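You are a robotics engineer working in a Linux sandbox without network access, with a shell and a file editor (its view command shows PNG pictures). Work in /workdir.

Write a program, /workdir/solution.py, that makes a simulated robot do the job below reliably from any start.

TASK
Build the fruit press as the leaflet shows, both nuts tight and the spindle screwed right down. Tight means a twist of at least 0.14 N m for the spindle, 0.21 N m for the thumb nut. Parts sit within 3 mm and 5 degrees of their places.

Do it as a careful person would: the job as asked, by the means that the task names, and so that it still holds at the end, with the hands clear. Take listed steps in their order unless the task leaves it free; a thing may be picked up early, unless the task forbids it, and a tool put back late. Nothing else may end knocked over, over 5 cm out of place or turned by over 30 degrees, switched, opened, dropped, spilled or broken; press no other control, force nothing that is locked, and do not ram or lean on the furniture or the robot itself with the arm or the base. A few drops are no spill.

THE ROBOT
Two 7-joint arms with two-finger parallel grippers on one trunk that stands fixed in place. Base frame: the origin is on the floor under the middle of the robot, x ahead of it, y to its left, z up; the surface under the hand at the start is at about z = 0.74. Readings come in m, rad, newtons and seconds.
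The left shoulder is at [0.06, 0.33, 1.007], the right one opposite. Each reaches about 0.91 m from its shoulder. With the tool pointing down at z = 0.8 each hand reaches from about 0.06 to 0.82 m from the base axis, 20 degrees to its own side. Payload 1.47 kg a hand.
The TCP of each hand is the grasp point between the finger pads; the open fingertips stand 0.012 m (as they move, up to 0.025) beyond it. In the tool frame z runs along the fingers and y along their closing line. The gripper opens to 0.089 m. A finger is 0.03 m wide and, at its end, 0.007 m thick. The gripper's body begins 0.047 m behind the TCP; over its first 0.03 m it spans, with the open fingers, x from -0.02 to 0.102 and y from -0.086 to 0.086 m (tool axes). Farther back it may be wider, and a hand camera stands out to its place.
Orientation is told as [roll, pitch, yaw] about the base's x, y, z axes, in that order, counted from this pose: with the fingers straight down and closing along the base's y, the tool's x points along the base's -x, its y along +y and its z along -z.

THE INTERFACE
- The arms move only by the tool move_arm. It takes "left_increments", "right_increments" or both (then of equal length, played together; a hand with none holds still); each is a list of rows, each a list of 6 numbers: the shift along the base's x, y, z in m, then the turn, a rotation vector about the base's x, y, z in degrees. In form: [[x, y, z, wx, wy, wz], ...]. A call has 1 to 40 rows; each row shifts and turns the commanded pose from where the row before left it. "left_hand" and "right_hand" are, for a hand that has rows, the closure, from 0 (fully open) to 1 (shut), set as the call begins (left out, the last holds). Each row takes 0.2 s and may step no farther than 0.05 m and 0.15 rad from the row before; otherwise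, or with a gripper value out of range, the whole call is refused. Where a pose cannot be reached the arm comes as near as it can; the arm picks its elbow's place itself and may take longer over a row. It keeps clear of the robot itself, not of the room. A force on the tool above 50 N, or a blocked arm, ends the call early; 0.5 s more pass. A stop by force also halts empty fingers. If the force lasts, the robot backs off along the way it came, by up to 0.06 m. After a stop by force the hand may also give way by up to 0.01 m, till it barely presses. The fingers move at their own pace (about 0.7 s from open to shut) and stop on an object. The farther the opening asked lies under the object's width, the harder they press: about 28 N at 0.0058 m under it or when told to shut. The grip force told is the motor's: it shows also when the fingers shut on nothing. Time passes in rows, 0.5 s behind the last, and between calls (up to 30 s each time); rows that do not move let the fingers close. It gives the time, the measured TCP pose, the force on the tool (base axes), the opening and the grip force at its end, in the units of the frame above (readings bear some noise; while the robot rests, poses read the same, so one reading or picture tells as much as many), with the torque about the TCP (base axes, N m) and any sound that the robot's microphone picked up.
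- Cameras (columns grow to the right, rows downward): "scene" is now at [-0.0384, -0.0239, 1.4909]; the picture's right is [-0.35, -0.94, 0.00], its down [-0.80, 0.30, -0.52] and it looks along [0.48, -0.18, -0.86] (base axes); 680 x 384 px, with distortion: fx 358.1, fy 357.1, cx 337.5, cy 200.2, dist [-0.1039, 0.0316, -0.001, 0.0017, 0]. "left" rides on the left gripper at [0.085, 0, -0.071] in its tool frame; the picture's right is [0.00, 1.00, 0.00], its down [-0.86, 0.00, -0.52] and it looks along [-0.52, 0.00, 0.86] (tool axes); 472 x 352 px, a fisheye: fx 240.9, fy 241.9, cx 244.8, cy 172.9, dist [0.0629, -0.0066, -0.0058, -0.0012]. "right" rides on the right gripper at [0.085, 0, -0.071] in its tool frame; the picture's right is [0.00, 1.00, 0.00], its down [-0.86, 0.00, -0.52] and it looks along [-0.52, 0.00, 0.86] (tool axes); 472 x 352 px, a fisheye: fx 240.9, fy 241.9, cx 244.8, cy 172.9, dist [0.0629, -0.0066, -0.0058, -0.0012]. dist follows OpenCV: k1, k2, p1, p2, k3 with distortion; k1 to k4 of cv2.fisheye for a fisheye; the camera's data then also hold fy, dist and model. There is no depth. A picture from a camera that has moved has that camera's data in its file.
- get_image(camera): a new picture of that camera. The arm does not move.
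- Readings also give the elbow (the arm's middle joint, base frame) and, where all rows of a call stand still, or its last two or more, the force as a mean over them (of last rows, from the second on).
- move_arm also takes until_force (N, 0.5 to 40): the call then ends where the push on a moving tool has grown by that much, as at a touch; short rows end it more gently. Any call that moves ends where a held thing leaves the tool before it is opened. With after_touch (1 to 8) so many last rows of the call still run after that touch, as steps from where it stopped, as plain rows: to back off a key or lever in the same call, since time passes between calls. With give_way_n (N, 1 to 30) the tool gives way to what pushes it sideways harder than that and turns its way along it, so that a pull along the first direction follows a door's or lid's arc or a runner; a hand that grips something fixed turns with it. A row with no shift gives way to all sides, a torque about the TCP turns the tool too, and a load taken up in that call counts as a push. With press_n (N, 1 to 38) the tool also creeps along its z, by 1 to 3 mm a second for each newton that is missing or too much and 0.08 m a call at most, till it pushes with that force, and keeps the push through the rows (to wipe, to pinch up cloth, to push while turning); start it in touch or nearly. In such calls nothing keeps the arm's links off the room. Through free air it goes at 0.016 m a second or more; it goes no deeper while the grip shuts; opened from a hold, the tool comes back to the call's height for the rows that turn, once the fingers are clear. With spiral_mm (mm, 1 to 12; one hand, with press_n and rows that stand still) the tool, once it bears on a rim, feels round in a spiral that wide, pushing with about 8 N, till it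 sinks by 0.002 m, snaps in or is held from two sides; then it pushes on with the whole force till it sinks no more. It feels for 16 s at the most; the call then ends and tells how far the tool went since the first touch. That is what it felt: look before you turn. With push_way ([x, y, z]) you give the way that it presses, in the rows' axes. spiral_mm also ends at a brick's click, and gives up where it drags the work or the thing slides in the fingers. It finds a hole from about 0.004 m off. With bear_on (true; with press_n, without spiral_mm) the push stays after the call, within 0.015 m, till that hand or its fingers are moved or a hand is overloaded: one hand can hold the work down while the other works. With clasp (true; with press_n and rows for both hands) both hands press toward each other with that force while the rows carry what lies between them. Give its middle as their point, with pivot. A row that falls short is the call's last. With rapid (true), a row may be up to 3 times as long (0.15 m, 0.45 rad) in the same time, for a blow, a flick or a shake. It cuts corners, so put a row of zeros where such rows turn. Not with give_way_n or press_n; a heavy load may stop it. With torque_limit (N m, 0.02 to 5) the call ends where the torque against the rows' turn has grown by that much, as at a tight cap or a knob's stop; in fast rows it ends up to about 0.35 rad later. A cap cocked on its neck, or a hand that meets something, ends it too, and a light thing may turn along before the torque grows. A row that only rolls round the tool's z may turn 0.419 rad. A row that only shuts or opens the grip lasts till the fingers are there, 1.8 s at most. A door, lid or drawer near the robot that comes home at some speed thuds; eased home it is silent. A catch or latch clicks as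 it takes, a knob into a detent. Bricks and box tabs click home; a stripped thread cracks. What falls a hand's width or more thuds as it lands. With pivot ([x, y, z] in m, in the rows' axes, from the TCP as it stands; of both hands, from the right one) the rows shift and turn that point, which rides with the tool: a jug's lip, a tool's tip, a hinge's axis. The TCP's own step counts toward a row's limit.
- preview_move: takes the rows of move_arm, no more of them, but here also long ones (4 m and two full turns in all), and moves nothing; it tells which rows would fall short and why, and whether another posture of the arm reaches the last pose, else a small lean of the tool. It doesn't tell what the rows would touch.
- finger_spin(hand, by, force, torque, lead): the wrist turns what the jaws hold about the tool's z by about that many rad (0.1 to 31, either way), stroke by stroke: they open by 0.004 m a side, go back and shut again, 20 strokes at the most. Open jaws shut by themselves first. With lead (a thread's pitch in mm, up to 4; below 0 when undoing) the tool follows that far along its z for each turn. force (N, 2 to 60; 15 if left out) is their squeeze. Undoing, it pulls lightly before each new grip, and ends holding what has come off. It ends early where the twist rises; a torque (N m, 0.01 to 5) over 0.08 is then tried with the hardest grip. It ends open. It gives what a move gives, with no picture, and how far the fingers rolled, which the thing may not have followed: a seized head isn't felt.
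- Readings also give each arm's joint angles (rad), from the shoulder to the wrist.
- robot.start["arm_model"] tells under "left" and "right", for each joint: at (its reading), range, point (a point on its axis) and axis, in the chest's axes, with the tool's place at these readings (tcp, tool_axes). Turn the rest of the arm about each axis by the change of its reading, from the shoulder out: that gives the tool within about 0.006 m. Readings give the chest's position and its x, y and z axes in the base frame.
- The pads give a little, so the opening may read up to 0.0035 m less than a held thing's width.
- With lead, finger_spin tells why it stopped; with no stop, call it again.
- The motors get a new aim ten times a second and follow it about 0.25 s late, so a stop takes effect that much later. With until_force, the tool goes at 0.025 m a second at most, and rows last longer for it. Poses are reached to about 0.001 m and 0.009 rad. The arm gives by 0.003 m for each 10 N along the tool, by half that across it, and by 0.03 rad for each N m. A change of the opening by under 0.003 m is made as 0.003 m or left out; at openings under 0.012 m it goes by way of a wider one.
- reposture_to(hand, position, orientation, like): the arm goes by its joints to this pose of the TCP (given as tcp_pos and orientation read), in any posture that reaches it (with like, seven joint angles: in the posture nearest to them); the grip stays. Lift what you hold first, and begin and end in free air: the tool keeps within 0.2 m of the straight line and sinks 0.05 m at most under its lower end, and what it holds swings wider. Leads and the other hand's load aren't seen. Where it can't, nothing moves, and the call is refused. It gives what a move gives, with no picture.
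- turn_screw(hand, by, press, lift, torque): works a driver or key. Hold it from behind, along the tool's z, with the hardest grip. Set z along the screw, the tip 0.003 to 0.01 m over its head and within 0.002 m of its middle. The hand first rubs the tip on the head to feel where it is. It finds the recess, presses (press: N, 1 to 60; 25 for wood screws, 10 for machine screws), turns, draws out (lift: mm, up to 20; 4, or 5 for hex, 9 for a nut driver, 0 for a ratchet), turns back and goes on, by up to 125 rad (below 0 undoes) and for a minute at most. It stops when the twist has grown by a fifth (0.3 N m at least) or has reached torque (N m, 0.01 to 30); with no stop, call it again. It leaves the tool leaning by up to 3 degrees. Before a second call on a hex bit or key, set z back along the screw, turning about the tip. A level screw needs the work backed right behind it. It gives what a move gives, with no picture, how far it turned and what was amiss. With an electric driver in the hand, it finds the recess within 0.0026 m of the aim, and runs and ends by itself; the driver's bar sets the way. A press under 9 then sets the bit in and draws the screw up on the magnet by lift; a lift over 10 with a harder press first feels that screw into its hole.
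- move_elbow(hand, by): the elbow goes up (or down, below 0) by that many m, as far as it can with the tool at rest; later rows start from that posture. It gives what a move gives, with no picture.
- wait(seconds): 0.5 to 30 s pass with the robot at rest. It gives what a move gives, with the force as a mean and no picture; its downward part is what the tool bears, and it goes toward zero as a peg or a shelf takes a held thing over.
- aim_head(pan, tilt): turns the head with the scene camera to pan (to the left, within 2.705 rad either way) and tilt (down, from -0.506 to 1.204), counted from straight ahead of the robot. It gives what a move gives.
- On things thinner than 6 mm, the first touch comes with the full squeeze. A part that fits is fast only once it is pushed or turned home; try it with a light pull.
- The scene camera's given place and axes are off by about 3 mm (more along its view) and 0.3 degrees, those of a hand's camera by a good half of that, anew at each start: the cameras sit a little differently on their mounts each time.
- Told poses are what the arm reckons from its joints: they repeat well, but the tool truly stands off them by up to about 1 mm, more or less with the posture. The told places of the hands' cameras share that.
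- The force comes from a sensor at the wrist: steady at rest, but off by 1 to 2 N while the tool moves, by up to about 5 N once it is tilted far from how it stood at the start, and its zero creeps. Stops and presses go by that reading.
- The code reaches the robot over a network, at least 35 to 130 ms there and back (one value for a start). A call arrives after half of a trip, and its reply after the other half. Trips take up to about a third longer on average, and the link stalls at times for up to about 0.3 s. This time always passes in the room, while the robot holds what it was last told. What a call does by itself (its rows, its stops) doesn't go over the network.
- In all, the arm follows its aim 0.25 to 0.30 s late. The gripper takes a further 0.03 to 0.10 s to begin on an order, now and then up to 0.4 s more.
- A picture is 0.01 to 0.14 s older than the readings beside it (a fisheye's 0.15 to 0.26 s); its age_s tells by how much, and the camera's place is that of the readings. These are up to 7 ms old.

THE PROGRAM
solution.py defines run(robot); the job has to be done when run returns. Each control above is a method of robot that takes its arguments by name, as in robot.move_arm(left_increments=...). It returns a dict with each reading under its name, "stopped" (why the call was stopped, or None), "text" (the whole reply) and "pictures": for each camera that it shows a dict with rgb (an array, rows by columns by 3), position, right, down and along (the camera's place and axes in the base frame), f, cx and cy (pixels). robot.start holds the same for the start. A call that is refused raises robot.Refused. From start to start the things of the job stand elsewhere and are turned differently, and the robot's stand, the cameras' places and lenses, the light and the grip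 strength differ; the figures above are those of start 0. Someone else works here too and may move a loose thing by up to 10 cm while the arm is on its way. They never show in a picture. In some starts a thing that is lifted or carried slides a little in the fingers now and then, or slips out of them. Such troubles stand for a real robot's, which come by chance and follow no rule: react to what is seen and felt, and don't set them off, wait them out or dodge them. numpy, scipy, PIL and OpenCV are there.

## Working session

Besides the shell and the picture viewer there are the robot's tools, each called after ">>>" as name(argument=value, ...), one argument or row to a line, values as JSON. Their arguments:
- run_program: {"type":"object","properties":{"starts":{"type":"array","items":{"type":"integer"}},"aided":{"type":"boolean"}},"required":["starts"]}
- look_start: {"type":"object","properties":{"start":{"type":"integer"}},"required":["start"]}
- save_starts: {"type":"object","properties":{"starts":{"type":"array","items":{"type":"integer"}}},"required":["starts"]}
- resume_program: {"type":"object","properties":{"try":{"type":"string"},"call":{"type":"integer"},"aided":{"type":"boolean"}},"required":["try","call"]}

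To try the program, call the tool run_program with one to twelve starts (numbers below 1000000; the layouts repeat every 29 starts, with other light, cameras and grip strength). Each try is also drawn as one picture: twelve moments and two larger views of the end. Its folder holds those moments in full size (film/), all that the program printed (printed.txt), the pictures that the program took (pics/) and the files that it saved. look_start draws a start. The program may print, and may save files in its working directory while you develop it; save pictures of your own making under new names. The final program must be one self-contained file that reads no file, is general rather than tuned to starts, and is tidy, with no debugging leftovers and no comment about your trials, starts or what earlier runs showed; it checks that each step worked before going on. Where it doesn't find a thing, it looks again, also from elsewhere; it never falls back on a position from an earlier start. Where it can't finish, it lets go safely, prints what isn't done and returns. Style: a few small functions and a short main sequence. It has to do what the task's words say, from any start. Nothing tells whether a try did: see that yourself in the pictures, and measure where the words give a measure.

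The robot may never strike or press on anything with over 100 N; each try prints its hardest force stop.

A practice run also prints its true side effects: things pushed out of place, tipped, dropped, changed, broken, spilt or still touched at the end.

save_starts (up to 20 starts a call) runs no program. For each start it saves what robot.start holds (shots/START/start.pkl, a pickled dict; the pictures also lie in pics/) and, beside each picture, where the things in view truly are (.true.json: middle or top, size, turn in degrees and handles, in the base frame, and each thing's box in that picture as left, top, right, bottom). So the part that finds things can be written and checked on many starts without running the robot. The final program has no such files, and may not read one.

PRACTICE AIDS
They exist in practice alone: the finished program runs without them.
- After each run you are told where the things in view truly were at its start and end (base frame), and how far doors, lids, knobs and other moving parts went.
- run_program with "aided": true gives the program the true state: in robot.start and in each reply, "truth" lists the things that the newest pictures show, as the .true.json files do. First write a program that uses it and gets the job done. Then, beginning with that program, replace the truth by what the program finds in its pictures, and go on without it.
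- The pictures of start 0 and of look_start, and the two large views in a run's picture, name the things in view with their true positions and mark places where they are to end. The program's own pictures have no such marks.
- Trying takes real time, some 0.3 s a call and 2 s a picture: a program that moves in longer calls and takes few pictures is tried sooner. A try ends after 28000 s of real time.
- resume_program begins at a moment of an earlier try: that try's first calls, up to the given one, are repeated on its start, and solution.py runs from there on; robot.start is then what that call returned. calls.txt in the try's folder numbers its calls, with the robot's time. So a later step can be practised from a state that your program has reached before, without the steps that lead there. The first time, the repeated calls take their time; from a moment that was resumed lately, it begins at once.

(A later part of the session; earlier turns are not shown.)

```bash
cd /workdir; cat src/geometry.py src/parts.py src/search.py dev/hooks.py dev/tail.py dev/m_drop.py
```

```text
import contextlib
import copy
import dataclasses
import functools
import itertools

import cv2
import numpy as np
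from scipy.spatial.transform import Rotation

MM = 0.001


class Trouble(Exception):
    """A step did not go as it should."""


# ---------------------------------------------------------------- frames and shapes

def frame(at=(0, 0, 0), turn=(0, 0, 0)):
    """A pose as a 4x4 matrix, from a place and a rotation vector in degrees."""
    pose = np.eye(4)
    pose[:3, :3] = Rotation.from_rotvec(turn, degrees=True).as_matrix()
    pose[:3, 3] = at
    return pose


def yawed(degrees):
    return frame(turn=(0, 0, degrees))


def shifted(pose, x=0.0, y=0.0, z=0.0):
    return frame((x, y, z)) @ pose


def inverse(pose):
    return np.linalg.inv(pose)


def apply(pose, points):
    return np.asarray(points) @ pose[:3, :3].T + pose[:3, 3]


def turn_of(pose):
    return Rotation.from_matrix(pose[:3, :3]).as_rotvec(degrees=True)


def around(radius, degrees, z=0):
    return radius * np.cos(np.radians(degrees)), radius * np.sin(np.radians(degrees)), z


def bearing_of(vector):
    return np.degrees(np.arctan2(vector[1], vector[0]))


def wrapped(degrees):
    return (degrees + 180) % 360 - 180


def apart(one, other):
    return np.linalg.norm(one[:3, 3] - other[:3, 3])


def both(make):
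    return [make(-1), make(1)]


class Solid:
    """A box or a rod, or a hole of that form, within a part. Sizes and places are in mm."""

    def __init__(self, size, heights, at=(0, 0, 0), turn=(0, 0, 0), hole=False, seen=True):
        self.round, self.hole, self.seen = np.isscalar(size), hole, seen
        self.half = np.r_[np.broadcast_to(size, 2), heights[1] - heights[0]] * MM / 2
        self.pose = frame(np.multiply(at, MM), turn) @ frame((0, 0, np.mean(heights) * MM))
        self.back = inverse(self.pose)

    def distance(self, points):
        over = np.abs(self.back[:3, :3] @ points.T + self.back[:3, 3:])
        over = [np.hypot(*over[:2]), over[2]] if self.round else over
        over = over - self.half[int(self.round):, None]
        return np.sqrt((np.maximum(over, 0) ** 2).sum(0)) + np.minimum(over.max(0), 0)

    def edges(self, eye, step):
        """Points along the edges and the outline seen from the eye, and their directions."""
        points, ways, lines = [], [], []
        if self.round:
            radius, height = self.half[1:]
            angle = np.linspace(0, 2 * np.pi, max(12, round(6.3 * radius / step)), endpoint=False)
            for z in (-height, height):
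                points.append(np.c_[radius * np.cos(angle), radius * np.sin(angle), 0 * angle + z])
                ways.append(np.c_[-np.sin(angle), np.cos(angle), 0 * angle])
            x, y, _ = apply(self.back, eye)
            spread = np.degrees(np.arccos(radius / max(radius, np.hypot(x, y))))
            if not self.hole:
                lines = both(lambda s: (around(radius, bearing_of((x, y)) + s * spread), 2))
        else:
            for axis, a, b in itertools.product(range(3), (-1, 1), (-1, 1)):
                lines.append((np.roll([0, a, b], axis) * self.half, axis))
        for middle, axis in lines:
            count = max(1, round(2 * self.half[axis] / step))
            along = (2 * np.arange(count) + 1 - count) / (count + 0.5) * self.half[axis]
            points.append(middle + np.outer(along, np.eye(3)[axis]))
            ways.append(np.tile(np.eye(3)[axis], (count, 1)))
        return apply(self.pose, np.vstack(points)), np.vstack(ways) @ self.pose[:3, :3].T


class Shape:
    """Solids and holes, taken in their order. `points` lie along all of its edges."""

    def __init__(self, *solids):
        self.solids = solids
        points = np.vstack([solid.edges(eye, 4 * MM)[0] for solid in solids for eye in np.diag((9, 9, 0))[:1 + solid.round]])
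        self.low, self.high, self.radius = points.min(0), points.max(0), np.linalg.norm(points, axis=1).max()
        self.points = points[np.abs(self.distance(points)) < 0.2 * MM]

    def distance(self, points, horizon=0.02):
        """The signed distance of points from the shape, up to a horizon."""
        near = np.all((points > self.low - horizon) & (points < self.high + horizon), -1)
        result, close = np.full(near.shape, float(horizon)), points[near]
        gaps = result[near]
        for solid in self.solids if len(close) else ():
            own = solid.distance(close)
            gaps = np.maximum(gaps, -own) if solid.hole else np.minimum(gaps, own)
        result[near] = gaps
        return result

    def edges(self, eye, step):
        points, ways = map(np.vstack, zip(*(solid.edges(eye, step) for solid in self.solids if solid.seen)))
        real = np.abs(self.distance(points)) < 0.2 * MM
        return points[real], ways[real]


def hidden(eye, points, bodies):
    """Which points lie behind one of the bodies, given as (shape, pose) pairs."""
    length = np.linalg.norm(eye - points, axis=1, keepdims=True)
    steps = np.c_[np.arange(1, 30, 2) * MM + 0 * length, 0.032 + np.linspace(0, 1, 70) * (length - 0.07)]
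    rays = points[:, None] + (steps / length)[..., None] * (eye - points)[:, None]
    behind = np.zeros(len(points), bool)
    for shape, pose in bodies:
        behind[~behind] = shape.distance(apply(inverse(pose), rays[~behind]), 0).min(1) < -0.2 * MM
    return behind


def gap(shape, pose, bodies):
    """The least distance between a shape and the bodies, below 0 where they overlap."""
    gaps = [0.02]
    for other, place in bodies:
        if apart(pose, place) < shape.radius + other.radius + 0.02:
            gaps += [other.distance(apply(inverse(place) @ pose, shape.points)).min(),
                     shape.distance(apply(inverse(pose) @ place, other.points)).min()]
    return min(gaps)


# ---------------------------------------------------------------- the kit

TABLE_Z = 0.74
BASE = Shape(*both(lambda s: Solid((100, 40), (0, 7), (0, s * 94, 0))),
             *both(lambda s: Solid((40, 24), (7, 32), (0, s * 100, 0))),
             Solid((30, 22), (28, 37), (-101, 0, 0), seen=False),
             Solid(176, (30, 46)), Solid(168, (34, 47), hole=True),
             Solid(136, (34, 50)), Solid(90, (34, 50), hole=True),
             *[Solid((12.6, 22.6), (34, 50), around(55, a), (0, 0, a), hole=True) for a in range(0, 360, 30)],
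             *both(lambda s: Solid(14, (32, 184), (0, s * 100, 0))),
             *both(lambda s: Solid(7, (184, 214), (0, s * 100, 0))))
PLATE = Shape(Solid(87.5, (0, 14.5)), Solid(24, (14, 42)))
BLOCK = Shape(Solid(44, (0, 131)), Solid(25, (-1, 29), hole=True, seen=False))
SOCKET = Shape(Solid(25, (-0.5, 0)))
STAVE_SIZES = ((22, 12), (3, 107)), ((19, 9), (0, 110))
STAVE = Shape(*[Solid(*sizes) for sizes in STAVE_SIZES])
LUGS = both(lambda s: Solid((20, 14), (2, 18), (s * 74, 0, 0)))
BLACK_HOOP = Shape(*LUGS, Solid(134, (0, 18)), Solid(126, (0, 18), hole=True), Solid(126, (-30, 50), hole=True, seen=False))
RED_HOOP = Shape(*LUGS, Solid(132, (0, 21)), Solid(126, (0, 18), hole=True), Solid(100, (17, 21), hole=True),
                 Solid(100, (-30, 50), hole=True, seen=False))
BAR = Shape(Solid((232, 32), (0, 16)), Solid(14.5, (0, 16), hole=True),
            *both(lambda s: Solid(8.4, (0, 16), (s * 100, 0, 0), hole=True)))
NUT = Shape(Solid(18, (0, 6), seen=False), Solid(18, (0, 0.1)), Solid(28, (6, 18)), Solid(8, (0, 18), hole=True))
SPINDLE = Shape(Solid(13.2, (0, 48)), Solid(24.3, (47.5, 66)), Solid(20.5, (47.5, 68)),
                Solid(13.6, (-45, 45), (0, 0, 57.5), (0, 90, 0)))
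HOLDER = Shape(Solid((70, 60), (0, 30)), Solid(15, (4, 30), hole=True))
POCKETS = [frame((x * MM, y * MM, 6 * MM)) for x in range(-85, 86, 34) for y in (-36, 36)]
RACK = Shape(Solid((223, 118), (0, 17)), *[Solid((23, 13), (0, 11), p[:3, 3] / MM, hole=True) for p in POCKETS])
LEAFLET = Shape(Solid((60, 450), (0, 370), (26, 0, -15), (0, 30, 0)))


def flipped(shape):
    """The turn that stands a shape on its head."""
    return frame((0, 0, shape.low[2] + shape.high[2]), (180, 0, 0))


def resting(shape, tilt, roll=0, z=0):
    """A shape rolled about its z and tipped over, its middle over the origin and its lowest point at z mm."""
    pose = frame(turn=(tilt, 0, 0)) @ frame(-(shape.low + shape.high) / 2, (0, 0, roll))
    return shifted(pose, z=z * MM - apply(pose, shape.points)[:, 2].min())


FALLEN_BLOCK = [resting(BLOCK, tilt) for tilt in (90, 75)]
FALLEN_NUT = [resting(NUT, tilt) for tilt in (180, 90, 50)]
FALLEN_STAVE = [resting(STAVE, tilt, roll, z) for tilt, z in ((90, 0), (90, 18), (77, 0), (66, 0)) for roll in (0, 90)]
FALLEN_STAVE += [resting(STAVE, tilt, 0, z) for tilt, z in ((0, 6), (0, 18), (13, 6), (50, 15))]
LYING_SPINDLE = [frame((0, 0, 12.5 * MM), (-84, 0, 0)) @ frame((0, 0, -58 * MM), (0, 0, roll)) for roll in (-6, 6)]

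# Bounds of redness, blueness and brightness, counted from the table's.
RED = (0.3, 3), (-0.6, 1), (-3, 1)
HANDLE = (0.22, 3), (-0.8, 0.2), (-3, 1)
BLACK = (-1, -0.08), (0.08, 2), (-3, -0.2)
STEEL = (-1, -0.08), (0.12, 2), (-0.3, 3)
PAPER = (-1, -0.08), (0.12, 2), (0.2, 3)
BRASS = (-0.05, 0.3), (-3, -0.3), (-1, 3)
DARK_WOOD = (0.06, 0.3), (-0.45, -0.06), (-1, 0.4)
PALE_WOOD = (0, 0.25), (-0.45, -0.06), (-0.3, 1)
BRIGHT_WOOD = (-0.05, 0.08), (-0.35, -0.04), (0.12, 1)


def top_view(views, masks, grid, colour):
    """Likeness to a colour and the edges' doubled direction on a level grid, over all views."""
    (low, high), likeness, edges, total = np.reshape(colour, (-1, 1, 1, 3, 2)).transpose(4, 0, 1, 2, 3), 0, 0, 0.02
    for view, mask in zip(views, masks):
        pixels, way = view.project(grid), view.pose[:3, 3] - grid
        weight = view.sample(pixels, mask) * (0.1 * way[..., 2] / np.linalg.norm(way, axis=-1) ** 3) ** 1.5
        tones = view.sample(pixels, view.tones)
        down, across = np.gradient(tones * (1.5, 1.5, 1), axis=(0, 1))
        square = ((down + 1j * across) ** 2).sum(-1)
        likeness += weight * np.clip(np.minimum(tones - low, high - tones) / (0.06, 0.08, 0.2) + 0.5, 0, 1).prod(-1).max(0)
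        edges += weight * square / (np.abs(square) + 0.05 ** 2)
        total += weight
    return likeness / total, edges / total


def stencils(shape, rest, step):
    """For each level of a shape seen from above: its height, where its colour and its edges lie."""
    sky = np.array([0, 0, 99.0])
    points, ways = shape.edges(apply(inverse(rest), sky), step / 2)
    points, ways = apply(rest, points), ways @ rest[:3, :3].T
    lifted = apply(inverse(rest), points[:, None] + np.outer(np.arange(3, 40, 3) * MM, (0, 0, 1)))
    top = (np.abs(ways[:, 2]) < 0.7) & (shape.distance(lifted)[:, 0] > 0.15 * MM) & (shape.distance(lifted).min(1) > 0)
    points, ways = points[top], ways[top]
    span = int(np.hypot(*points[:, :2].T).max() / step) + 6
    patch = table_grid((-span * step,) * 2, ((span + 0.5) * step,) * 2, step) * (1, 1, 0)
    levels, found = np.round(points[:, 2] / (7 * MM)), []
    for level in [level for level in set(levels) if np.mean(levels == level) > 0.05]:
        here, height = levels == level, points[levels == level, 2].mean()
        below, above = (shape.distance(apply(inverse(rest), patch + (0, 0, height + z))) for z in (-MM, 12 * MM))
        edges = np.zeros(below.shape, complex)
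        np.add.at(edges, tuple((points[here, :2] / step + span).round().astype(int).T), -(ways[here] @ (1, -1j, 0)) ** 2)
        inner, outer = (below < 0) & (above > 0), (below > 3 * MM) & (below < 9 * MM)
        found.append((height, here.mean() * (inner / max(1, inner.sum()) - outer / outer.sum()), edges / len(points)))
    return found


def search(views, shape, colour, rest, yaws, low, high, others=(), count=3, step=2 * MM):
    """The poses on the table where a shape's colour and edges show best, with their scores."""
    grid, masks = table_grid(low, high, step), [view.clear(others) for view in views]
    scores = np.zeros((len(yaws), *grid.shape[:2]), np.float32)
    for height, paint, rim in stencils(shape, rest, step):
        likeness, edges = top_view(views, masks, grid + (0, 0, height), colour)
        for score, yaw in zip(scores, yaws):
            turn = cv2.getRotationMatrix2D((len(rim) // 2,) * 2, float(yaw), 1)
            turned = rim * np.exp(-2j * np.radians(yaw))
            for layer, kernel in ((likeness, paint / 2), (edges.real, turned.real), (edges.imag, -turned.imag)):
                kernel = cv2.warpAffine(np.float32(kernel), turn, kernel.shape)
                score += cv2.filter2D(np.float32(layer), -1, kernel, borderType=cv2.BORDER_CONSTANT)
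    best, turn, found = scores.max(0), scores.argmax(0), []
    for _ in range(count):
        at = np.unravel_index(best.argmax(), best.shape)
        found.append((float(best[at]), frame(grid[at], (0, 0, yaws[turn[at]])) @ rest))
        best[np.linalg.norm(grid - grid[at], axis=-1) < 0.02] = -1
    return found


def leaflet_foot(views, low, high, step=4 * MM):
    """The middle of the edge that the leaflet stands on, facing away from the robot."""
    grid = table_grid(low, high, step)
    paper = top_view(views, [view.clear() for view in views], grid, PAPER)[0] > 0.5
    blobs = cv2.findContours(np.uint8(paper), cv2.RETR_EXTERNAL, cv2.CHAIN_APPROX_NONE)[0]
    corners = cv2.approxPolyDP(cv2.convexHull(max(blobs, key=cv2.contourArea)), 3, True)[:, 0]
    corners = grid[corners[:, 1], corners[:, 0]]
    sides = [(a, b) for a, b in zip(corners, np.roll(corners, 1, 0)) if abs(a[1] - b[1]) > 0.15]
    a, b = sorted(min(sides, key=lambda side: side[0][0] + side[1][0]), key=lambda corner: corner[1])
    return frame((a + b) / 2, (0, 0, bearing_of(b - a) - 90))


import pickle, sys, time, traceback, os
np.set_printoptions(precision=2, suppress=True, linewidth=200)
DEV = dict(n=0, views=0, clock=0, fits=[])
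def print(*a, flush=False):
    with open('log.txt', 'a') as f: f.write(' '.join(map(str, a)) + '\n')
def log(*a):
    def f(x):
        if isinstance(x, (float, np.floating)): return '%.2f' % x
        if isinstance(x, np.ndarray) and x.size == 3 and 0.5 < abs(x[2]) < 1.3 and 0.1 < x[0] < 1.2 and abs(x[2]-0.9)<0.3 and abs(x[1])<1 and a[0] in ('found','calibrated'): return str((x*1000).round(1))
        return str(x)
    print('%4d %5.0fs' % (DEV['n'], DEV['clock']), *map(f, a), flush=True)
def desc(p):
    g=p.grip.pose; tip=apply(g,(0,0,finger_reach(p.grip.width)))*1000
    lean=np.degrees(np.arcsin(-g[2,0]))
    return '%s x%.0f z%.0f lean%.0f c%.1f tw%.0f/%.0f st%.2f'%(p.hand.side[0],tip[0],tip[2]-15*abs(g[2,0]),lean,p.grip.cost,p.hand.wrist(p.pick)[1],p.hand.wrist(p.goal@g)[1],p.hand.wrist(p.pick)[0])
_call = Hand.call
def call(self, control, **k):
    DEV['n'] += 1
    r = _call(self, control, **k)
    DEV['clock'] = r.get('clock', DEV['clock'])
    with open('trace.txt', 'a') as f:
        s = self.side
        kk = {a: (len(b) if a.endswith('increments') else b) for a, b in k.items() if a not in ('like',)}
        f.write(f"{DEV['n']} {DEV['clock']:.1f} {control} {kk} -> {r.get(s+'_tcp_pos')} O{r.get(s+'_orientation')} F{r.get(s+'_contact_force')} M{r.get(s+'_moment')} w{r.get(s+'_grip_width')} q{r.get(s+'_joint angles')} {r.get('stopped') or ''} {[(a,b) for a,b in r.items() if not a.startswith(('left_','right_','chest','head','clock','text','pictures','stopped','truth'))]}\n")
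    return r
Hand.call = call
_look = Hand.look
def look(self):
    v = _look(self); v.n = DEV['n']; v.tool = self.pose
    os.makedirs('v', exist_ok=True)
    pickle.dump(dict(pic=v.lens, mount=v.mount, tool=self.pose, width=float(self.read('grip_width')), truth=self.latest.get('truth')), open(f'v/{v.n}.pkl', 'wb'))
    return v
Hand.look = look
SHAPES = {id(v): k for k, v in list(globals().items()) if isinstance(v, Shape)}
_fit = fit
def fit(views, shape, pose, others=(), *a, **k):
    out = _fit(views, shape, pose, others, *a, **k)
    with open('fits.pkl', 'ab') as f:
        pickle.dump(dict(views=[v.n for v in views], mount=views[0].mount, nimg=len(views[0].images), shape=SHAPES.get(id(shape),'RACK'), guess=pose, pose=out[0], match=out[1], a=a, k=k,
                         others=[(SHAPES.get(id(s)), p) for s, p in others if id(s) in SHAPES]), f)
    return out
def save(bench, tag, **extra):
    pickle.dump(dict(poses=[t.pose for t in bench.things], mounts=[h.mount for h in bench.hands], busy=bench.busy.side, n=DEV['n'], **extra), open(f'state_{tag}.pkl', 'wb'))
    log('SAVED', tag)
def restore(bench, path):
    s = pickle.load(open('/workdir/runs/' + path, 'rb'))
    for t, p in zip(bench.things, s['poses']): t.pose = p
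    for h, m in zip(bench.hands, s['mounts']): h.mount = m
    bench.busy = getattr(bench, s['busy']); DEV['n'] = s['n']
    return s
def extras(r): return [l for l in r['text'].split('\n') if not l.startswith(('left_','chest','head','clock','right_el','right_joint a','right_tcp','right_ori','right_mean','right_grip','right_cont','right joints'))]


def true_gap(hand, thing, pose, here):
    mid = (hand.pose @ inverse(here) @ pose @ thing.middle)[:3, 3]
    t = [t for t in hand.latest.get('truth') or [] if thing.name.split()[-1] in t['name']]
    if not t: return ''
    t = min(t, key=lambda t: np.linalg.norm(t['centre'] - mid))
    return 'TRUE %s tilt %s/%.1f' % (pose[:3, :3].T @ (t['centre'] - mid) * 1000, t.get('tilt'), 180 - tilt_of(pose))


_run = run
def run(robot):
    try: _run(robot)
    except BaseException as e:
        print(traceback.format_exc()); sys.stdout.write('CRASH %r\n' % e)

def drop(bench, things, seat, rng, tag):
    plan = choose(bench, things, seat) or detour(bench, things, seat)
    if plan is None: return log('no plan', things[0].name)
    hand, thing = plan.hand, plan.thing
    log("PLAN", thing.name, plan.seat.anchor.name, plan.place[:3, 3] / MM, desc(plan))
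    if hand.mount is None: calibrate(bench, hand)
    change = hover(bench, plan)
    close_on(hand, change @ plan.pick, plan.grip)
    old = thing.pose
    thing.pose = None
    share = rng.uniform(0.2, 1.35)
    top = change @ plan.lift[-1]
    dz = (top - hand.pose)[2, 3] * min(1, share)
    way = (plan.goal - old)[:3, 3] * (1, 1, 0); way /= np.linalg.norm(way)
    hand.move(*[change @ p for p in plan.lift if (p - plan.pick)[2, 3] <= dz + 1e-3][-1:], pace=0.6)
    tilt = rng.normal(size=2) * rng.choice([1, 4]) * (dz > 0.05)
    hand.move(shifted(hand.pose, *(way * max(0, share - 1) * 0.25)) @ frame(turn=(*tilt, 0)), pace=0.6)
    near = hand.pose[:3, 3] * (1, 1, 0) + (0, 0, TABLE_Z)
    hand.grip(plan.grip.loose + 0.002)
    hand.call('wait', seconds=1.0)
    views = look_around(bench, bench.right, near + (0, 0, 0.03)) + [look_at(bench, bench.right, near)]
    save(bench, f'drop{tag}', views=[v.n for v in views], near=near, old=old, index=bench.things.index(thing), dz=dz, tilt=tilt, share=share)
    T = {tuple(t['centre']): t for v in views for t in pickle.load(open(f'v/{v.n}.pkl', 'rb'))['truth'] if thing.name.split()[-1] in t['name']}
    known = [(t.pose @ t.middle)[:3, 3] for t in bench.things if t.pose is not None and t.name == thing.name] + DEV.setdefault('lost', [])
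    new = [t for c, t in T.items() if all(np.linalg.norm(np.array(c) - k) > 0.008 for k in known)]
    log('DROPPED', thing.name, 'dz %.0f share %.2f tilt %.1f' % (dz * 1000, share, np.hypot(*tilt)), [(t['name'], t['centre'], t['yaw'], t.get('tilt')) for t in new])
    for t in new:
        if thing.shape is STAVE and t.get('tilt', 0) < 2 and thing.pose is None:
            thing.pose = frame(t['centre'], (0, 0, t['yaw'])) @ inverse(thing.middle)
        elif thing.shape is STAVE: DEV['lost'].append(np.array(t['centre']))
    return thing


def run(robot):
    bench = Bench(robot)
    rng = np.random.default_rng(int(abs(robot.start['right_tcp_pos'][0]) * 1e6) + int(robot.start['pictures']['scene']['rgb'].sum()))
    survey(bench)
    save(bench, "survey")
    locate(bench, bench.rack, bench.rack.pose[:3, 3])
    loose = list(bench.staves)
    jobs = [([bench.block], on_base(bench, 48, 28)), ([bench.plate], on_base(bench, 34, 16))] + [(loose, on_base(bench, 34, 16, around(55, 180)[:2], [270]))] * 7
    jobs += [([bench.nuts[0]], on_base(bench, 208, 6, (0, -100))), ([bench.nuts[1]], on_base(bench, 208, 6, (0, 100))), ([bench.bar], on_base(bench, 184, 30, yaws=[90])),
             ([bench.black_hoop], on_base(bench, 50, 94)), ([bench.red_hoop], on_base(bench, 126, 18))]
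    for n, (things, seat) in enumerate(jobs):
        try:
            thing = drop(bench, things, seat, rng, n)
            if thing in loose: loose.remove(thing)
        except Trouble as t:
            log('TROUBLE', t); bench.mishaps = [1]
            if things is loose: loose[:] = [s for s in loose if s.pose is not None]; loose.remove(max(loose, key=lambda s: np.linalg.norm(s.pose[:3, 3] - bench.right.shoulder)))
            bench.busy.grip(0.04)
```

```bash
cd /workdir; cat src/vision.py; cat dev/off.py; cat /tmp/t6.py; sort /tmp/o1 /tmp/o2 | grep -v pocket | tail -n +39
```

```text
# ---------------------------------------------------------------- pictures

def table_grid(low, high, step):
    xs, ys = np.meshgrid(np.arange(low[0], high[0], step), np.arange(low[1], high[1], step), indexing="ij")
    return np.stack([xs, ys, 0 * xs + TABLE_Z], -1)


class View:
    """A picture with its camera. `blockers` are the (shape, pose) pairs that ride in front of it."""

    def __init__(self, picture, mount, blockers):
        self.lens, self.mount, self.blockers, self.tool = picture, mount, blockers, blockers[0][1]
        self.told = frame(picture["position"])
        axes = np.array([picture[name] for name in ("right", "down", "along")]).T
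        self.told[:3, :3] = Rotation.from_matrix(axes).as_matrix()
        self.image = cv2.GaussianBlur(picture["rgb"].astype(np.float32), (0, 0), 0.6)
        self.images = [self.image]
        red, green, blue = np.moveaxis(np.log(self.image + 6), -1, 0)
        self.tones = np.stack([red - green, blue - green, green], -1)
        pixels = self.project(table_grid((0.25, -0.75), (0.85, 0.4), 0.01))
        self.tones -= np.median(self.sample(pixels, self.tones)[self.sample(pixels, self.clear()) > 0.5], 0)

    @property
    def pose(self):
        return self.told @ self.mount

    def project(self, points, camera=None):
        x, y, z = np.moveaxis(apply(inverse(self.pose if camera is None else camera), points), -1, 0)
        radius = np.hypot(x, y) + 1e-9
        angle = np.minimum(np.arctan2(radius, z), 1.3)
        scale = angle * np.polyval([*self.lens["dist"][::-1], 1], angle ** 2) / radius
        return np.stack([self.lens["cx"] + self.lens["f"] * x * scale, self.lens["cy"] + self.lens["fy"] * y * scale], -1)

    def inside(self, pixels, margin=6):
        return np.all((pixels > margin) & (pixels < np.subtract(self.image.shape[1::-1], margin)), -1)

    def sample(self, pixels, image):
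        return cv2.remap(image, pixels.astype(np.float32), None, cv2.INTER_LINEAR, borderMode=cv2.BORDER_CONSTANT)

    def clear(self, others=()):
        """A mask of the pixels that show neither the hand nor one of the other bodies."""
        mask = np.pad(np.ones(np.subtract(self.image.shape[:2], 8), np.float32), 4)
        for shape, pose in [*self.blockers, *others]:
            for solid in [solid for solid in shape.solids if solid.distance(apply(inverse(pose), [self.pose[:3, 3]])) > 0.03]:
                pixels = self.project(apply(pose, solid.edges(np.ones(3), 5 * MM)[0]))
                if not solid.hole and self.inside(pixels).any():
                    cv2.fillConvexPoly(mask, cv2.convexHull(np.int32(pixels[self.inside(pixels, -40)] + 0.5)), 0)
        return cv2.erode(mask, np.ones((3, 3)))

    def outline(self, shape, pose, others, step):
        """The edge points of a shape that this picture should show, in the shape's own frame."""
        eye = self.pose[:3, 3]
        points, ways = shape.edges(apply(inverse(pose), eye), step)
        keep = self.inside(self.project(apply(pose, points)))
        keep[keep] = ~hidden(eye, apply(pose, points[keep]), [(shape, pose), *self.blockers, *others])
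        return points[keep], ways[keep]

    def nearest_edges(self, pixels, normals, reach):
        """For each pixel, how far along its normal an edge lies in all images, and how clear it is."""
        offsets = np.arange(-reach - 1, reach + 1.1, 0.5)
        line = pixels[:, None] + offsets[:, None] * normals[:, None]
        along = normals[:, None, ::-1] * (1, -1)
        profile = np.mean([[self.sample(line + side * along, image) for image in self.images] for side in (-1.2, 0, 1.2)], 0)
        slopes = np.linalg.norm(profile[:, :, 2:] - profile[:, :, :-2], axis=-1) / (profile.mean((2, 3))[..., None] + 30)
        slope = 1 / np.mean(1 / (slopes + 1e-4), 0)
        before, here, after = slope[:, :-2], slope[:, 1:-1], slope[:, 2:]
        peaks = np.where((here >= before) & (here > after), here, 0)
        best = np.argmax(np.sqrt(peaks) * np.exp(-(offsets[2:-2] / reach) ** 2), axis=1)
        before, here, after, peak = (a[np.arange(len(best)), best] for a in (before, here, after, peaks))
        between = np.clip(0.25 * (before - after) / np.minimum(before - 2 * here + after, -1e-6), -0.25, 0.25)
        return offsets[2:-2][best] + between, np.clip((peak - 0.02) / 0.06, 0, 1)


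def adjust(views, shape, model, spread, others, start, reaches):
    """Find the values for which model(view, values), a pose and a camera, lays a shape's edges on
    those in the pictures. Returns them and how well the edges that fix them show, from 0 to 1."""
    values, step = np.array(start, float), np.linalg.norm(shape.high - shape.low) / 70
    outlines = [(view, *view.outline(shape, model(view, values)[0], others, step)) for view in views]
    outlines = [outline for outline in outlines if len(outline[1]) > 5]
    if not outlines:
        return values, 0.0

    def pixels_of(view, points, change=0):
        pose, camera = model(view, values + change)
        return view.project(apply(pose, points), camera)

    for reach in reaches:
        rows = []
        for view, points, ways in outlines:
            pixels = pixels_of(view, points)
            normals = (pixels_of(view, points + ways * step) - pixels)[:, ::-1] * (1, -1)
            spacing = np.linalg.norm(normals, axis=1, keepdims=True) + 1e-9
            normals /= spacing
            slopes = [((pixels_of(view, points, change / 100) - pixels) * normals).sum(1) * 100 for change in np.diag(spread)]
            rows.append(np.column_stack([*view.nearest_edges(pixels, normals, reach), np.minimum(spacing, 2), *slopes]))
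        gaps, clarity, share, slopes = np.split(np.vstack(rows), [1, 2, 3], axis=1)
        change, so_far, prior = np.zeros((len(spread), 1)), (values / np.maximum(spread, 1e-9))[:, None], np.eye(len(spread))
        for _ in range(6):
            weighted = slopes * share * clarity / (1 + ((gaps - slopes @ change) / (0.3 * reach)) ** 2)
            change = np.linalg.solve(weighted.T @ slopes + prior, weighted.T @ gaps - so_far)
        values = values + change[:, 0] * spread
    leverage = (share * slopes @ np.linalg.inv(slopes.T @ (share * slopes) + prior) * slopes).sum(1, keepdims=True)
    return values, float(np.average(clarity * np.exp(-(gaps - slopes @ change) ** 2), weights=leverage))


def nudged(pose, values, pivot):
    """A pose shifted (mm) and turned (degrees) in the axes of a pivot."""
    return pivot @ frame(values[:3] * MM, values[3:6]) @ inverse(pivot) @ pose


def fit(views, shape, pose, others, spread, pivot=np.eye(4), starts=((0,) * 6,), reaches=(4, 3, 2, 1.5, 1.5)):
    """The pose near the given one that matches the pictures best, and how well it does. `spread` tells how
    far it may be off along and about the axes of the pivot, a frame within the shape."""
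    pivot = pose @ pivot
    tries = [adjust(views, shape, lambda view, v: (nudged(pose, v, pivot), view.pose), spread, others, start, reaches)
             for start in starts]
    values, match = max(tries, key=lambda found: found[1] + 0.06 * (found is tries[0]))
    return nudged(pose, values, pivot), match
import sys; sys.path.insert(0,'/workdir')
import solution as S
from solution import *
import builtins, glob
print=builtins.print
S.print=lambda *a,**k: builtins.print(*a)
class R: start={}
def bench_of(path):
    b=Bench(R); restore(b,path); return b
def sim(b,things,seat,verbose=True):
    out=[]
    for _ in range(4):
        t=time.time(); 
        try: p=next_leg(b,things,seat)
        except Trouble: return None,out+['NONE %.0fs'%(time.time()-t)]
        out.append(desc(p)+' w%.0f'%(p.grip.width*1000)+(' ->%s %s'%(p.seat.anchor.name,p.goal[:2,3]) if p.seat is not seat else '')+' %.1fs'%(time.time()-t)); p.thing.pose=p.goal; b.busy=p.hand
        if p.seat is seat: return p.thing,out
        things=[p.thing]
def whole(b,only=None):
    def one(things,seat,tag):
        th,out=sim(b,things,seat)
        if th is None: things[0].pose=seat.anchor.pose@seat.places[0]
        if only is None or len(out)>1 or th is None or things[0].name in only: print('  ',things[0].name,tag,' || '.join(out))
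        return th or things[0]
    one([b.plate],on_base(b,34,16),''); one([b.block],on_base(b,48,28),'')
    loose=list(b.staves)
    for a in (0, 30, 90, 270, 60, 330, 300, 120, 150, 180, 210, 240):
        ch=loose if a>30 else [s for s in loose if b.staves.index(s) in (2,3,8,9)]
        loose.remove(one(ch,on_base(b,34,16,around(55,a)[:2],[a+90]),a))
    one([b.black_hoop],on_base(b,50,94),''); one([b.red_hoop],on_base(b,126,18),''); one([b.bar],on_base(b,184,30,yaws=[90]),'')
    one([b.nuts[0]],on_base(b,208,6,(0,-100)),''); one([b.nuts[1]],on_base(b,208,6,(0,100)),'')
    one([b.spindle],on_base(b,198,2,yaws=range(0,180,20)),'')
if __name__=='__main__':
    for r in sys.argv[2:]:
        print(r); whole(bench_of(r+'/state_survey.pkl'),None if sys.argv[1]=='all' else sys.argv[1].split(','))
import sys; sys.path.insert(0,'/workdir/dev')
from lost import *
def d(p):
    g=p.grip.pose; tip=apply(g,(0,0,finger_reach(p.grip.width)))*1000
    return '%s:w%.0f,z%.0f,l%.0f>%s'%(p.hand.side[0],p.grip.width*1000,tip[2],tilt_of(g),p.seat.anchor.name[0]+('%.0f'%(180-tilt_of(p.goal)) if p.seat.anchor.name=='table' else ''))
def sim(b,th,seat):
    out=[]; t0=time.time()
    for _ in range(4):
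        try: p=next_leg(b,[th],seat)
        except Trouble: out.append('NONE'); break
        out.append(d(p)); th.pose=p.goal
        if p.seat is seat: break
    return ' '.join(out)+' %.0fs'%(time.time()-t0)
name,part=sys.argv[1],int(sys.argv[2])
for i,(tag,b,th,V,s,new) in enumerate(cases(name)):
    if i%2!=part: continue
    if name=='stave' and th.pose is None and all(t['tilt']<2 and t['centre'][2]<0.803 for t in new): continue
    f=sightings(b,th,V,s['near']); sc,pose=f[0]; e,a,t=judge(th,pose,new); th.pose=pose
    if name=='stave':
        b.plate.pose=b.base.pose@frame((0,0,.034)); b.block.pose=b.base.pose@frame((0,0,.048)); seat=on_base(b,34,16,around(55,180)[:2],[270])
        seen={(k['tilt'],round(k['centre'][2]*1000-740)) for k in new}
        if e<4 and t['tilt']<14 and t['centre'][2]<0.803: print(tag[5:],'pocket %.2f t%d'%(sc,t['tilt'])); continue
    else: seat={'block':on_base(b,48,28),'nut':on_base(b,208,6,(0,100),threaded=True)}[name]
    if name=='nut': b.bar.pose=b.base.pose@frame((0,0,.184),(0,0,90))
    print(tag[5:],'%.2f t%.0f z%.0f err %.0f/%.0f'%(sc,180-tilt_of(pose),(pose@th.middle)[2,3]*1000-740,e,a),'next',[('%.2f t%.0f'%(x,180-tilt_of(p))) for x,p in f[1:2]][0],sim(b,th,seat),flush=True)
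```

```bash
cd /workdir; ls runs | tr '\n' ' '; echo; tail -22 runs/024_start15/log.txt | cut -c1-220; cat dev/slip.py | head -30; python dev/slip.py 'runs/02[234]*' 2>&1 | cut -c1-200 | head -50
```

```text
003_start0 004_start0 005_start0 006_start0 007_start0 008_start29 008_start30 008_start31 008_start32 008_start33 008_start34 008_start35 008_start36 008_start37 008_start38 009_start0 010_start0 011_start0 012_start0 013_start0 014_start0 015_start0 016_start0 017_start0 018_start0 019_start0 019_start1 019_start2 019_start3 020_start3 020_start4 020_start5 020_start6 021_start1 022_start1 022_start3 022_start4 022_start5 022_start7 022_start8 023_start1 023_start2 023_start5 023_start6 024_start10 024_start11 024_start12 024_start13 024_start14 024_start15 024_start16 024_start17 024_start18 024_start19 024_start20 024_start9 025_start21 025_start22 025_start23 025_start24 025_start25 025_start26 025_start27 025_start28 025_start3 025_start7 
 662  1305s sits spindle 0.78 [ 0.34  1.2  -1.99] [-0.64  0.2  -0.2 ]
 668  1317s gripped 0.68 24.00 [ 2.2 -0.6  0.3]
 669  1325s spun 3.14 -125.18 191.28 None ['right_moment: [-0.06, 0.03, -0.01]', 'stops so far: 1, the hardest at 60 N', 'fingers rolled: 3.142', 'strokes: 2']
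 671  1326s sits spindle 0.77 [ 0.45  1.2  -0.23] [-0.55  0.26 -0.31]
 675  1336s gripped 0.19 24.00 [ 0.8 -0.1  0.3]
 676  1344s spun 3.14 -124.86 189.08 None ['right_moment: [-0.02, 0.02, 0.0]', 'stops so far: 1, the hardest at 60 N', 'fingers rolled: 3.142', 'strokes: 2']
 678  1345s sits spindle 0.75 [0.25 2.23 0.07] [-0.55  0.29 -0.31]
 684  1356s gripped 0.34 24.00 [0.3 0.6 0.6]
 685  1365s spun 3.14 -125.35 187.98 None ['right_moment: [-0.08, 0.01, 0.0]', 'stops so far: 1, the hardest at 60 N', 'fingers rolled: 3.142', 'strokes: 2']
 687  1366s sits spindle 0.76 [ 0.64  1.67 -0.32] [-0.66  0.07 -0.01]
 693  1377s gripped 0.32 24.00 [1.1 0.2 0.7]
 694  1385s spun 3.14 -125.14 185.18 None ['right_moment: [-0.07, 0.02, 0.0]', 'stops so far: 1, the hardest at 60 N', 'fingers rolled: 3.142', 'strokes: 2']
 696  1386s sits spindle 0.75 [0.17 1.08 0.08] [-0.61  0.22 -0.78]
 702  1398s gripped 0.51 24.00 [1.7 0.2 0.4]
 703  1406s spun 3.13 -125.56 184.18 None ['right_moment: [-0.07, 0.04, -0.01]', 'stops so far: 1, the hardest at 60 N', 'fingers rolled: 3.142', 'strokes: 2']
 705  1407s sits spindle 0.76 [ 0.18  1.21 -1.01] [-0.66  0.24  0.35]
 710  1418s gripped 0.88 24.00 [2.2 0.  0.3]
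 711  1426s spun 3.14 -125.21 182.18 None ['right_moment: [-0.04, 0.06, 0.0]', 'stops so far: 1, the hardest at 60 N', 'fingers rolled: 3.142', 'strokes: 2']
 713  1427s sits spindle 0.76 [ 0.18  1.5  -1.08] [-0.53  0.4  -0.04]
 717  1437s gripped 0.80 24.00 [0.5 0.3 0.6]
 718  1451s spun 3.14 -54.60 179.88 the twist at the wrist rose to the torque asked for ['right_moment: [-0.09, 0.09, 0.0]', 'stops so far: 1, the hardest at 60 N', 'fingers rolled: 1.449', 'strokes: 3', 'stopped: the tw
 720  1452s sits spindle 0.73 [-0.46  0.13  1.21] [-0.74 -0.32  9.76]
import sys,re,glob
for pat in sys.argv[1:]:
  for d in sorted(glob.glob('/workdir/runs/'+pat)):
    try: L=open(d+'/log.txt').read().split('\n'); T=open(d+'/trace.txt').read().split('\n')
    except FileNotFoundError: continue
    ev=[]; plans=[]
    for l in L:
        l=re.sub(r' +',' ',l).replace('[ ','[')
        m=re.match(r' ?(\d+) \d+s PLAN ([a-z ]+) (base|table|rack) .*\] (\w) x(-?\d+) z(-?\d+)',l)
        if m: plans.append((int(m[1]),m[2].split()[-1][:3]+m[6]))
        m=re.match(r' ?(\d+) \d+s in hand [a-z ]+ (\d\.\d\d) foot \[([^\]]*)\] \[([^\]]*)\]',l)
        if m:
            f=[float(x) for x in m[3].split()]; r=[float(x) for x in m[4].split()]
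            if abs(f[2])>2.5 or max(map(abs,r))>3 or float(m[2])<0.42: ev.append((int(m[1]),'slide z%.0f r%.0f m%s'%(f[2],max(map(abs,r)),m[2])))
    last=None
    for t in T:
        if "_hand': 1.0" in t: last=t
        if 'left the tool' in t:
            n=int(t.split()[0]); z=lambda s: [float(x) for x in re.search(r'-> \[([^\]]*)\]',s)[1].split(',')]
            a,b=z(last),z(t)
            ev.append((n,'OUT +%d calls dz%.0f dxy%.0f'%(n-int(last.split()[0]),(b[2]-a[2])*1000,1000*((b[0]-a[0])**2+(b[1]-a[1])**2)**.5)))
    print(d.split('/')[-1],len(plans),'; '.join('%d#%d %s %s'%(n,sum(p[0]<n for p in plans),[p for p in plans if p[0]<n][-1][1],e) for n,e in sorted(ev)))
```

```bash
cd /workdir; python dev/slip.py '02[1234]*' 2>&1 | cut -c1-260 | head -50; grep -n -A22 "PLAN black" runs/024_start15/log.txt | cut -c1-200 | head -40
```

```text
021_start1 0 
022_start1 7 
022_start3 6 
022_start4 6 
022_start5 7 281#7 spi11 slide z-2 r3 m0.69
022_start7 6 239#6 spi11 slide z-2 r3 m0.75
022_start8 6 245#6 spi11 slide z-1 r8 m0.74
023_start1 22 496#17 cro3 OUT +2 calls dz229 dxy64; 690#22 spi11 slide z-1 r10 m0.55; 700#22 spi11 OUT +17 calls dz190 dxy254
023_start2 23 131#4 sta99 slide z-4 r1 m0.74; 208#7 sta99 slide z-3 r1 m0.79; 232#8 sta99 slide z-3 r1 m0.74; 283#10 sta99 slide z-3 r1 m0.74; 350#12 sta99 slide z-3 r1 m0.81; 497#17 cro3 slide z-1 r1 m0.36; 503#17 cro3 slide z-0 r1 m0.37; 520#17 cro3 slide z0
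023_start5 22 
023_start6 4 103#3 sta99 OUT +1 calls dz107 dxy1
024_start10 20 42#1 pla17 slide z-3 r1 m0.74; 200#7 sta99 slide z-3 r1 m0.77; 251#9 sta99 slide z-4 r0 m0.75; 624#20 spi8 slide z-2 r4 m0.58
024_start11 9 38#1 pla17 OUT +1 calls dz85 dxy0; 78#3 blo100 OUT +1 calls dz151 dxy1; 642#9 blo100 slide z3 r1 m0.68
024_start12 23 102#3 sta99 slide z-3 r0 m0.85; 197#7 sta99 slide z-3 r1 m0.86; 250#9 sta99 slide z-3 r1 m0.76; 349#13 sta99 slide z-6 r0 m0.83; 636#21 spi58 OUT +1 calls dz113 dxy2; 665#22 spi58 OUT +8 calls dz66 dxy126
024_start13 8 116#3 sta99 slide z-4 r0 m0.84; 143#4 sta98 slide z-4 r0 m0.83
024_start14 30 45#1 pla17 slide z-3 r2 m0.61; 305#9 sta99 slide z-3 r1 m0.82
024_start15 21 198#7 sta99 slide z-3 r1 m0.87; 322#12 sta99 slide z-3 r1 m0.84
024_start16 19 44#1 pla17 slide z-3 r1 m0.69; 125#4 sta99 slide z-3 r1 m0.87; 197#7 sta99 slide z-3 r1 m0.78; 248#9 sta99 slide z-3 r1 m0.66; 317#12 sta99 slide z-3 r1 m0.82
024_start17 2 79#2 blo100 OUT +1 calls dz106 dxy1
024_start18 12 36#1 pla17 OUT +1 calls dz96 dxy1; 121#4 sta99 slide z-5 r2 m0.78; 222#7 sta87 slide z-4 r1 m0.82; 339#12 sta99 OUT +1 calls dz163 dxy46
024_start19 11 221#7 sta99 slide z-3 r0 m0.83; 334#11 sta99 OUT +2 calls dz224 dxy141
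024_start20 20 44#1 pla17 slide z-3 r2 m0.76; 191#7 sta99 slide z-3 r0 m0.79; 242#9 sta99 slide z-3 r1 m0.74; 335#13 sta99 slide z-3 r1 m0.86; 360#14 sta99 slide z-3 r1 m0.76
024_start9 16 97#3 sta99 OUT +1 calls dz69 dxy2; 284#9 sta99 OUT +1 calls dz69 dxy1; 303#10 sta99 OUT +1 calls dz191 dxy12; 349#12 sta99 slide z3 r7 m0.46; 357#12 sta99 slide z1 r1 m0.23; 363#12 sta99 slide z1 r2 m0.22; 369#12 sta99 slide z1 r1 m0.23; 375#12 s
133: 387   589s PLAN black hoop base [ 0.  0. 50.] r x82 z2 lean10 c0.3 tw118/-12 st0.54
134- 389   594s hover black hoop 0.65 [-0.54 -0.48  0.  ] [ 0.    0.   -0.24]
135- 392   598s gripped 1.06 14.00 [-0.6  0.7  0. ]
136-black hoop: stopped in row 2 (right hand): the force on the tool passed its limit at 60 N (the readings are from after the stop); the commanded pose is now the measured one
137- 402   622s found black hoop 1.04+0.60 [ 598.08 -682.07  750.  ] t0 0.35+0.29 [ 595.18 -697.38  750.  ] t0
138- 408   631s found black hoop 1.09+0.62 [ 598.17 -682.18  750.  ] t0 0.37+0.26 [ 596.63 -698.02  750.  ] t0
139: 408   631s PLAN black hoop base [ 0.  0. 50.] r x82 z1 lean15 c0.7 tw-134/-12 st0.45
140- 410   638s hover black hoop 0.69 [-0.61  0.41 -0.  ] [0.   0.   0.33]
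141- 414   643s gripped 0.87 14.00 [-0.6  0.8  0.2]
142- 421   655s in hand black hoop 0.69 foot [-1.44 -1.11 -0.89] [ 0.28 -0.52  0.57] TRUE [ 0.51  1.27 -0.54] tilt 0/0.6
143- 424   659s anchor 0.69 [-0.02  0.06  0.26] [0. 0. 0.]
144- 429   665s mouth [ 0.16  0.6  -0.08] [0.06 0.18 0.1 ] [-0.2  0.   0.3]
145- 429   665s touch [ 0.16  0.6  93.92] [-0.2  0.   0.3] 14.00
146- 435   670s in hand black hoop 0.69 foot [-0.49 -0.64 -0.28] [-0.47  0.04  0.07] TRUE [1.06 1.77 0.64] tilt 0/0.5
147- 438   674s anchor 0.72 [0.12 0.1  0.37] [0.   0.   0.02]
148- 443   681s mouth [ 0.84 -0.07 -8.14] [0.02 0.04 0.02] [ 0.  -0.1 -1.4]
149- 444   687s touch [ 0.74 -0.07 -0.44] [-2.  -0.5  5.6] 14.00
150- 447   690s sits black hoop 0.70 [ 1.44  0.46 -0.32] [ 0.08 -0.82 -0.51]
151- 447   690s SAVED black_hoop
152- 449   693s found red hoop 1.20+0.73 [ 528.05 -443.72  750.  ] t0 0.40+0.17 [ 530.51 -459.99  750.  ] t0
153- 449   693s PLAN red hoop base [  0.   0. 126.] r x-28 z9 lean0 c0.0 tw-38/22 st0.37
154- 451   698s hover red hoop 0.69 [0.46 0.6  0.  ] [ 0.    0.   -0.05]
155- 457   705s gripped 1.12 18.40 [0.2 0.5 0. ]
156- 464   714s in hand red hoop 0.60 foot [ 2.03  0.81 -0.51] [-0.55 -0.24 -0.19] TRUE [-0.87 -1.62  1.89] tilt 1/1.0
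157- 467   718s anchor 0.67 [ 0.03 -0.13 -0.14] [0.   0.   0.05]
158- 472   725s mouth [-0.13  0.1  -7.81] [-0.05 -0.11 -0.11] [-0.3  0.2 -2.5]
159- 473   727s touch [ 1.27  0.2  -0.61] [-0.2  0.2  4.1] 18.40
160- 476   729s sits red hoop 0.66 [ 0.03 -0.13 -0.74] [-0.08  0.25  0.11]
161- 476   729s SAVED red_hoop
```

```bash
cd /workdir; sed -n 392,398p runs/024_start15/trace.txt | cut -c1-420; echo; grep -h "PLAN black" runs/02[34]*/log.txt | cut -c1-120; grep -h "in hand black" runs/02[34]*/log.txt | cut -c1-150; sed -n '1,200p' runs/024_start9/log.txt | grep -n -A14 "349 " | cut -c1-200 | head -40
```

```text
392 597.9 move_arm {'right_increments': 1, 'right_hand': 1.0} -> [0.3867, 0.2218, 0.7681] O[0.005, -0.175, 0.003] F[-0.6, 0.7, 0.0] M[-0.11, -0.03, -0.02] w0.014 q[0.67, 0.85, 0.534, 1.522, -0.726, 0.881, -1.639]  [("right joints allow a turn about the tool's z of", [5.585, -1.571])]
393 601.3 move_arm {'right_increments': 13, 'rapid': False} -> [0.3857, 0.2208, 0.9977] O[-0.004, -0.168, 0.012] F[-0.3, 0.5, -1.7] M[-0.09, 0.07, -0.03] w0.014 q[0.66, 0.614, 0.658, 1.237, -0.531, 1.363, -1.838]  [("right joints allow a turn about the tool's z of", [5.236, -1.222])]
394 607.7 move_arm {'right_increments': 29, 'rapid': False} -> [0.5652, -0.2246, 1.0181] O[0.011, -0.131, -3.136] F[27.3, -1.5, 19.0] M[-0.38, -0.31, 0.48] w0.0172 q[0.124, 0.243, 0.087, 1.569, -0.005, 1.459, 0.206]  [("right joints allow a turn about the tool's z of", [2.967, -3.316])]
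395 607.7 get_image {'camera': 'right'} -> None ONone FNone MNone wNone qNone  [('taken', '')]
396 608.8 move_arm {'right_increments': 2, 'rapid': False} -> [0.5524, -0.2142, 1.0345] O[0.023, -0.082, -3.126] F[-0.4, 1.6, 0.9] M[-0.21, -0.17, 0.05] w0.014 q[0.141, 0.169, 0.101, 1.627, -0.019, 1.433, 0.229] stopped in row 2 (right hand): the force on the tool passed its limit at 60 N (the readings are from after the stop); the commanded pose is now the measured one [("right joints allow a turn about the tool's z
397 612.5 move_arm {'right_increments': 15, 'rapid': False} -> [0.5414, -0.672, 0.9936] O[-0.009, -0.187, 3.14] F[-0.2, 0.0, -1.2] M[0.01, -0.07, 0.01] w0.014 q[-0.469, 0.583, -0.171, 1.145, -0.007, 1.578, -0.616]  [("right joints allow a turn about the tool's z of", [4.014, -2.618]), ('stops so far', '1, the hardest at 60 N')]
398 616.3 move_arm {'right_increments': 40, 'until_force': 6} -> [0.5419, -0.6727, 0.9266] O[-0.005, -0.176, 3.14] F[0.2, -0.2, -0.2] M[-0.02, -0.06, 0.01] w0.014 q[-0.464, 0.583, -0.168, 1.337, -0.005, 1.375, -0.607] stopped in row 16 (right hand): the force on the tool changed by as much as was asked; the commanded pose now lies on the row's line, as far along as the tool got [("right joints allow a turn about the 

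 429   656s PLAN black hoop base [ 0.  0. 50.] r x82 z2 lean10 c0.3 tw28/-18 st0.58
 417   637s PLAN black hoop base [ 0.  0. 50.] l x82 z2 lean10 c0.3 tw58/-122 st0.29
 426   653s PLAN black hoop base [ 0.  0. 50.] r x82 z2 lean10 c0.3 tw30/-23 st0.58
 416   633s PLAN black hoop base [ 0.  0. 50.] r x82 z2 lean10 c0.3 tw38/-17 st0.58
 389   620s PLAN black hoop base [ 0.  0. 50.] r x82 z2 lean10 c0.3 tw18/-19 st0.61
 415   660s PLAN black hoop base [ 0.  0. 50.] l x82 z1 lean15 c0.7 tw-35/-113 st0.32
 387   589s PLAN black hoop base [ 0.  0. 50.] r x82 z2 lean10 c0.3 tw118/-12 st0.54
 408   631s PLAN black hoop base [ 0.  0. 50.] r x82 z1 lean15 c0.7 tw-134/-12 st0.45
 382   582s PLAN black hoop base [ 0.  0. 50.] r x82 z2 lean10 c0.3 tw30/-7 st0.59
 371   612s PLAN black hoop base [ 0.  0. 50.] r x82 z2 lean10 c0.3 tw13/-24 st0.62
 442   676s in hand black hoop 0.65 foot [-1.53 -1.46 -1.65] [ 0.04 -0.6   0.76] TRUE [2.9  1.27 0.28] tilt 0/0.7
 435   669s in hand black hoop 0.69 foot [0.46 0.01 1.29] [-0.63 -0.2  -0.05] TRUE [ 0.63 -0.19 -1.73] tilt 1/0.9
 439   671s in hand black hoop 0.64 foot [-0.75  1.21 -0.4 ] [ 0.21 -0.29 -0.59] TRUE [-0.61 -1.17 -0.56] tilt 1/0.2
 431   654s in hand black hoop 0.64 foot [-0.26 -0.7  -1.03] [0.1  0.02 0.25] TRUE [-0.33  1.24 -0.68] tilt 0/0.4
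 443   709s in hand black hoop 0.70 foot [0.51 0.28 0.99] [-0.66 -0.38 -0.3 ] TRUE [-1.72 -0.6  -1.58] tilt 0/0.9
 421   655s in hand black hoop 0.69 foot [-1.44 -1.11 -0.89] [ 0.28 -0.52  0.57] TRUE [ 0.51  1.27 -0.54] tilt 0/0.6
 435   670s in hand black hoop 0.69 foot [-0.49 -0.64 -0.28] [-0.47  0.04  0.07] TRUE [1.06 1.77 0.64] tilt 0/0.5
 394   599s in hand black hoop 0.67 foot [ 0.44 -0.63 -1.13] [ 0.35 -0.33  0.09] TRUE [ 0.51  0.3  -0.89] tilt 0/0.3
 386   634s in hand black hoop 0.65 foot [ 0.75 -0.88 -0.28] [ 0.41 -0.4   0.42] TRUE [-0.69  1.2  -0.47] tilt 0/0.2
107: 349   568s in hand stave 0.46 foot [15.48 -1.87  3.1 ] [-0.7  -7.44 -0.75] TRUE [12.14  1.57 -1.44] tilt 18/7.4
108- 357   576s in hand stave 0.23 foot [-0.23 -1.52  0.74] [-1.34  0.51  0.51] TRUE [10.72 -1.11 55.72] tilt 1/1.8
109- 363   580s in hand stave 0.22 foot [ 4.49 -1.35  0.71] [-1.22 -1.98  0.47] TRUE [11.39 -0.7  55.14] tilt 2/2.1
110- 369   584s in hand stave 0.23 foot [ 3.29 -1.29  0.81] [-1.19 -1.35  0.5 ] TRUE [10.97 -1.11 55.05] tilt 1/2.0
111- 375   589s in hand stave 0.26 foot [-2.47 -1.4   0.96] [-1.16  1.61  0.47] TRUE [10.96 -0.45 55.44] tilt 1/2.1
112- 381   593s in hand stave 0.26 foot [ 3.48 -1.54  0.37] [-1.28 -1.47  0.65] TRUE [11.52 -0.26 56.21] tilt 1/2.0
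113-stave: the stave does not go in
114- 392   619s lies at stave 0.36 [ 0.56 -0.21  2.6 ] [-0.52 -0.99 -3.46]
115- 394   624s found stave 1.16+0.79 [ 512.98 -218.29  746.4 ] t92 1.02+0.77 [ 522.06 -142.67  751.28] t90
116- 400   635s found stave 1.13+0.73 [ 513.67 -218.14  744.6 ] t90 1.00+0.69 [ 523.23 -143.42  750.33] t90
117- 400   635s PLAN stave base [ 27.5  -47.63  34.  ] r x0 z99 lean0 c1.7 tw23/7 st0.54
118- 402   642s hover rack 0.62 [1.05 0.91 0.  ] [ 0.    0.   -0.41]
119- 405   646s gripped 0.84 12.00 [-0.2 -0.2 -0.1]
120- 412   654s in hand stave 0.65 foot [ 2.64  0.29 -1.22] [ 0.56 -0.62 -0.18] TRUE [-1.41  0.8   1.65] tilt 1/0.9
121- 415   658s anchor 0.72 [ 0.1  -0.11  0.17] [0.   0.   0.09]
```

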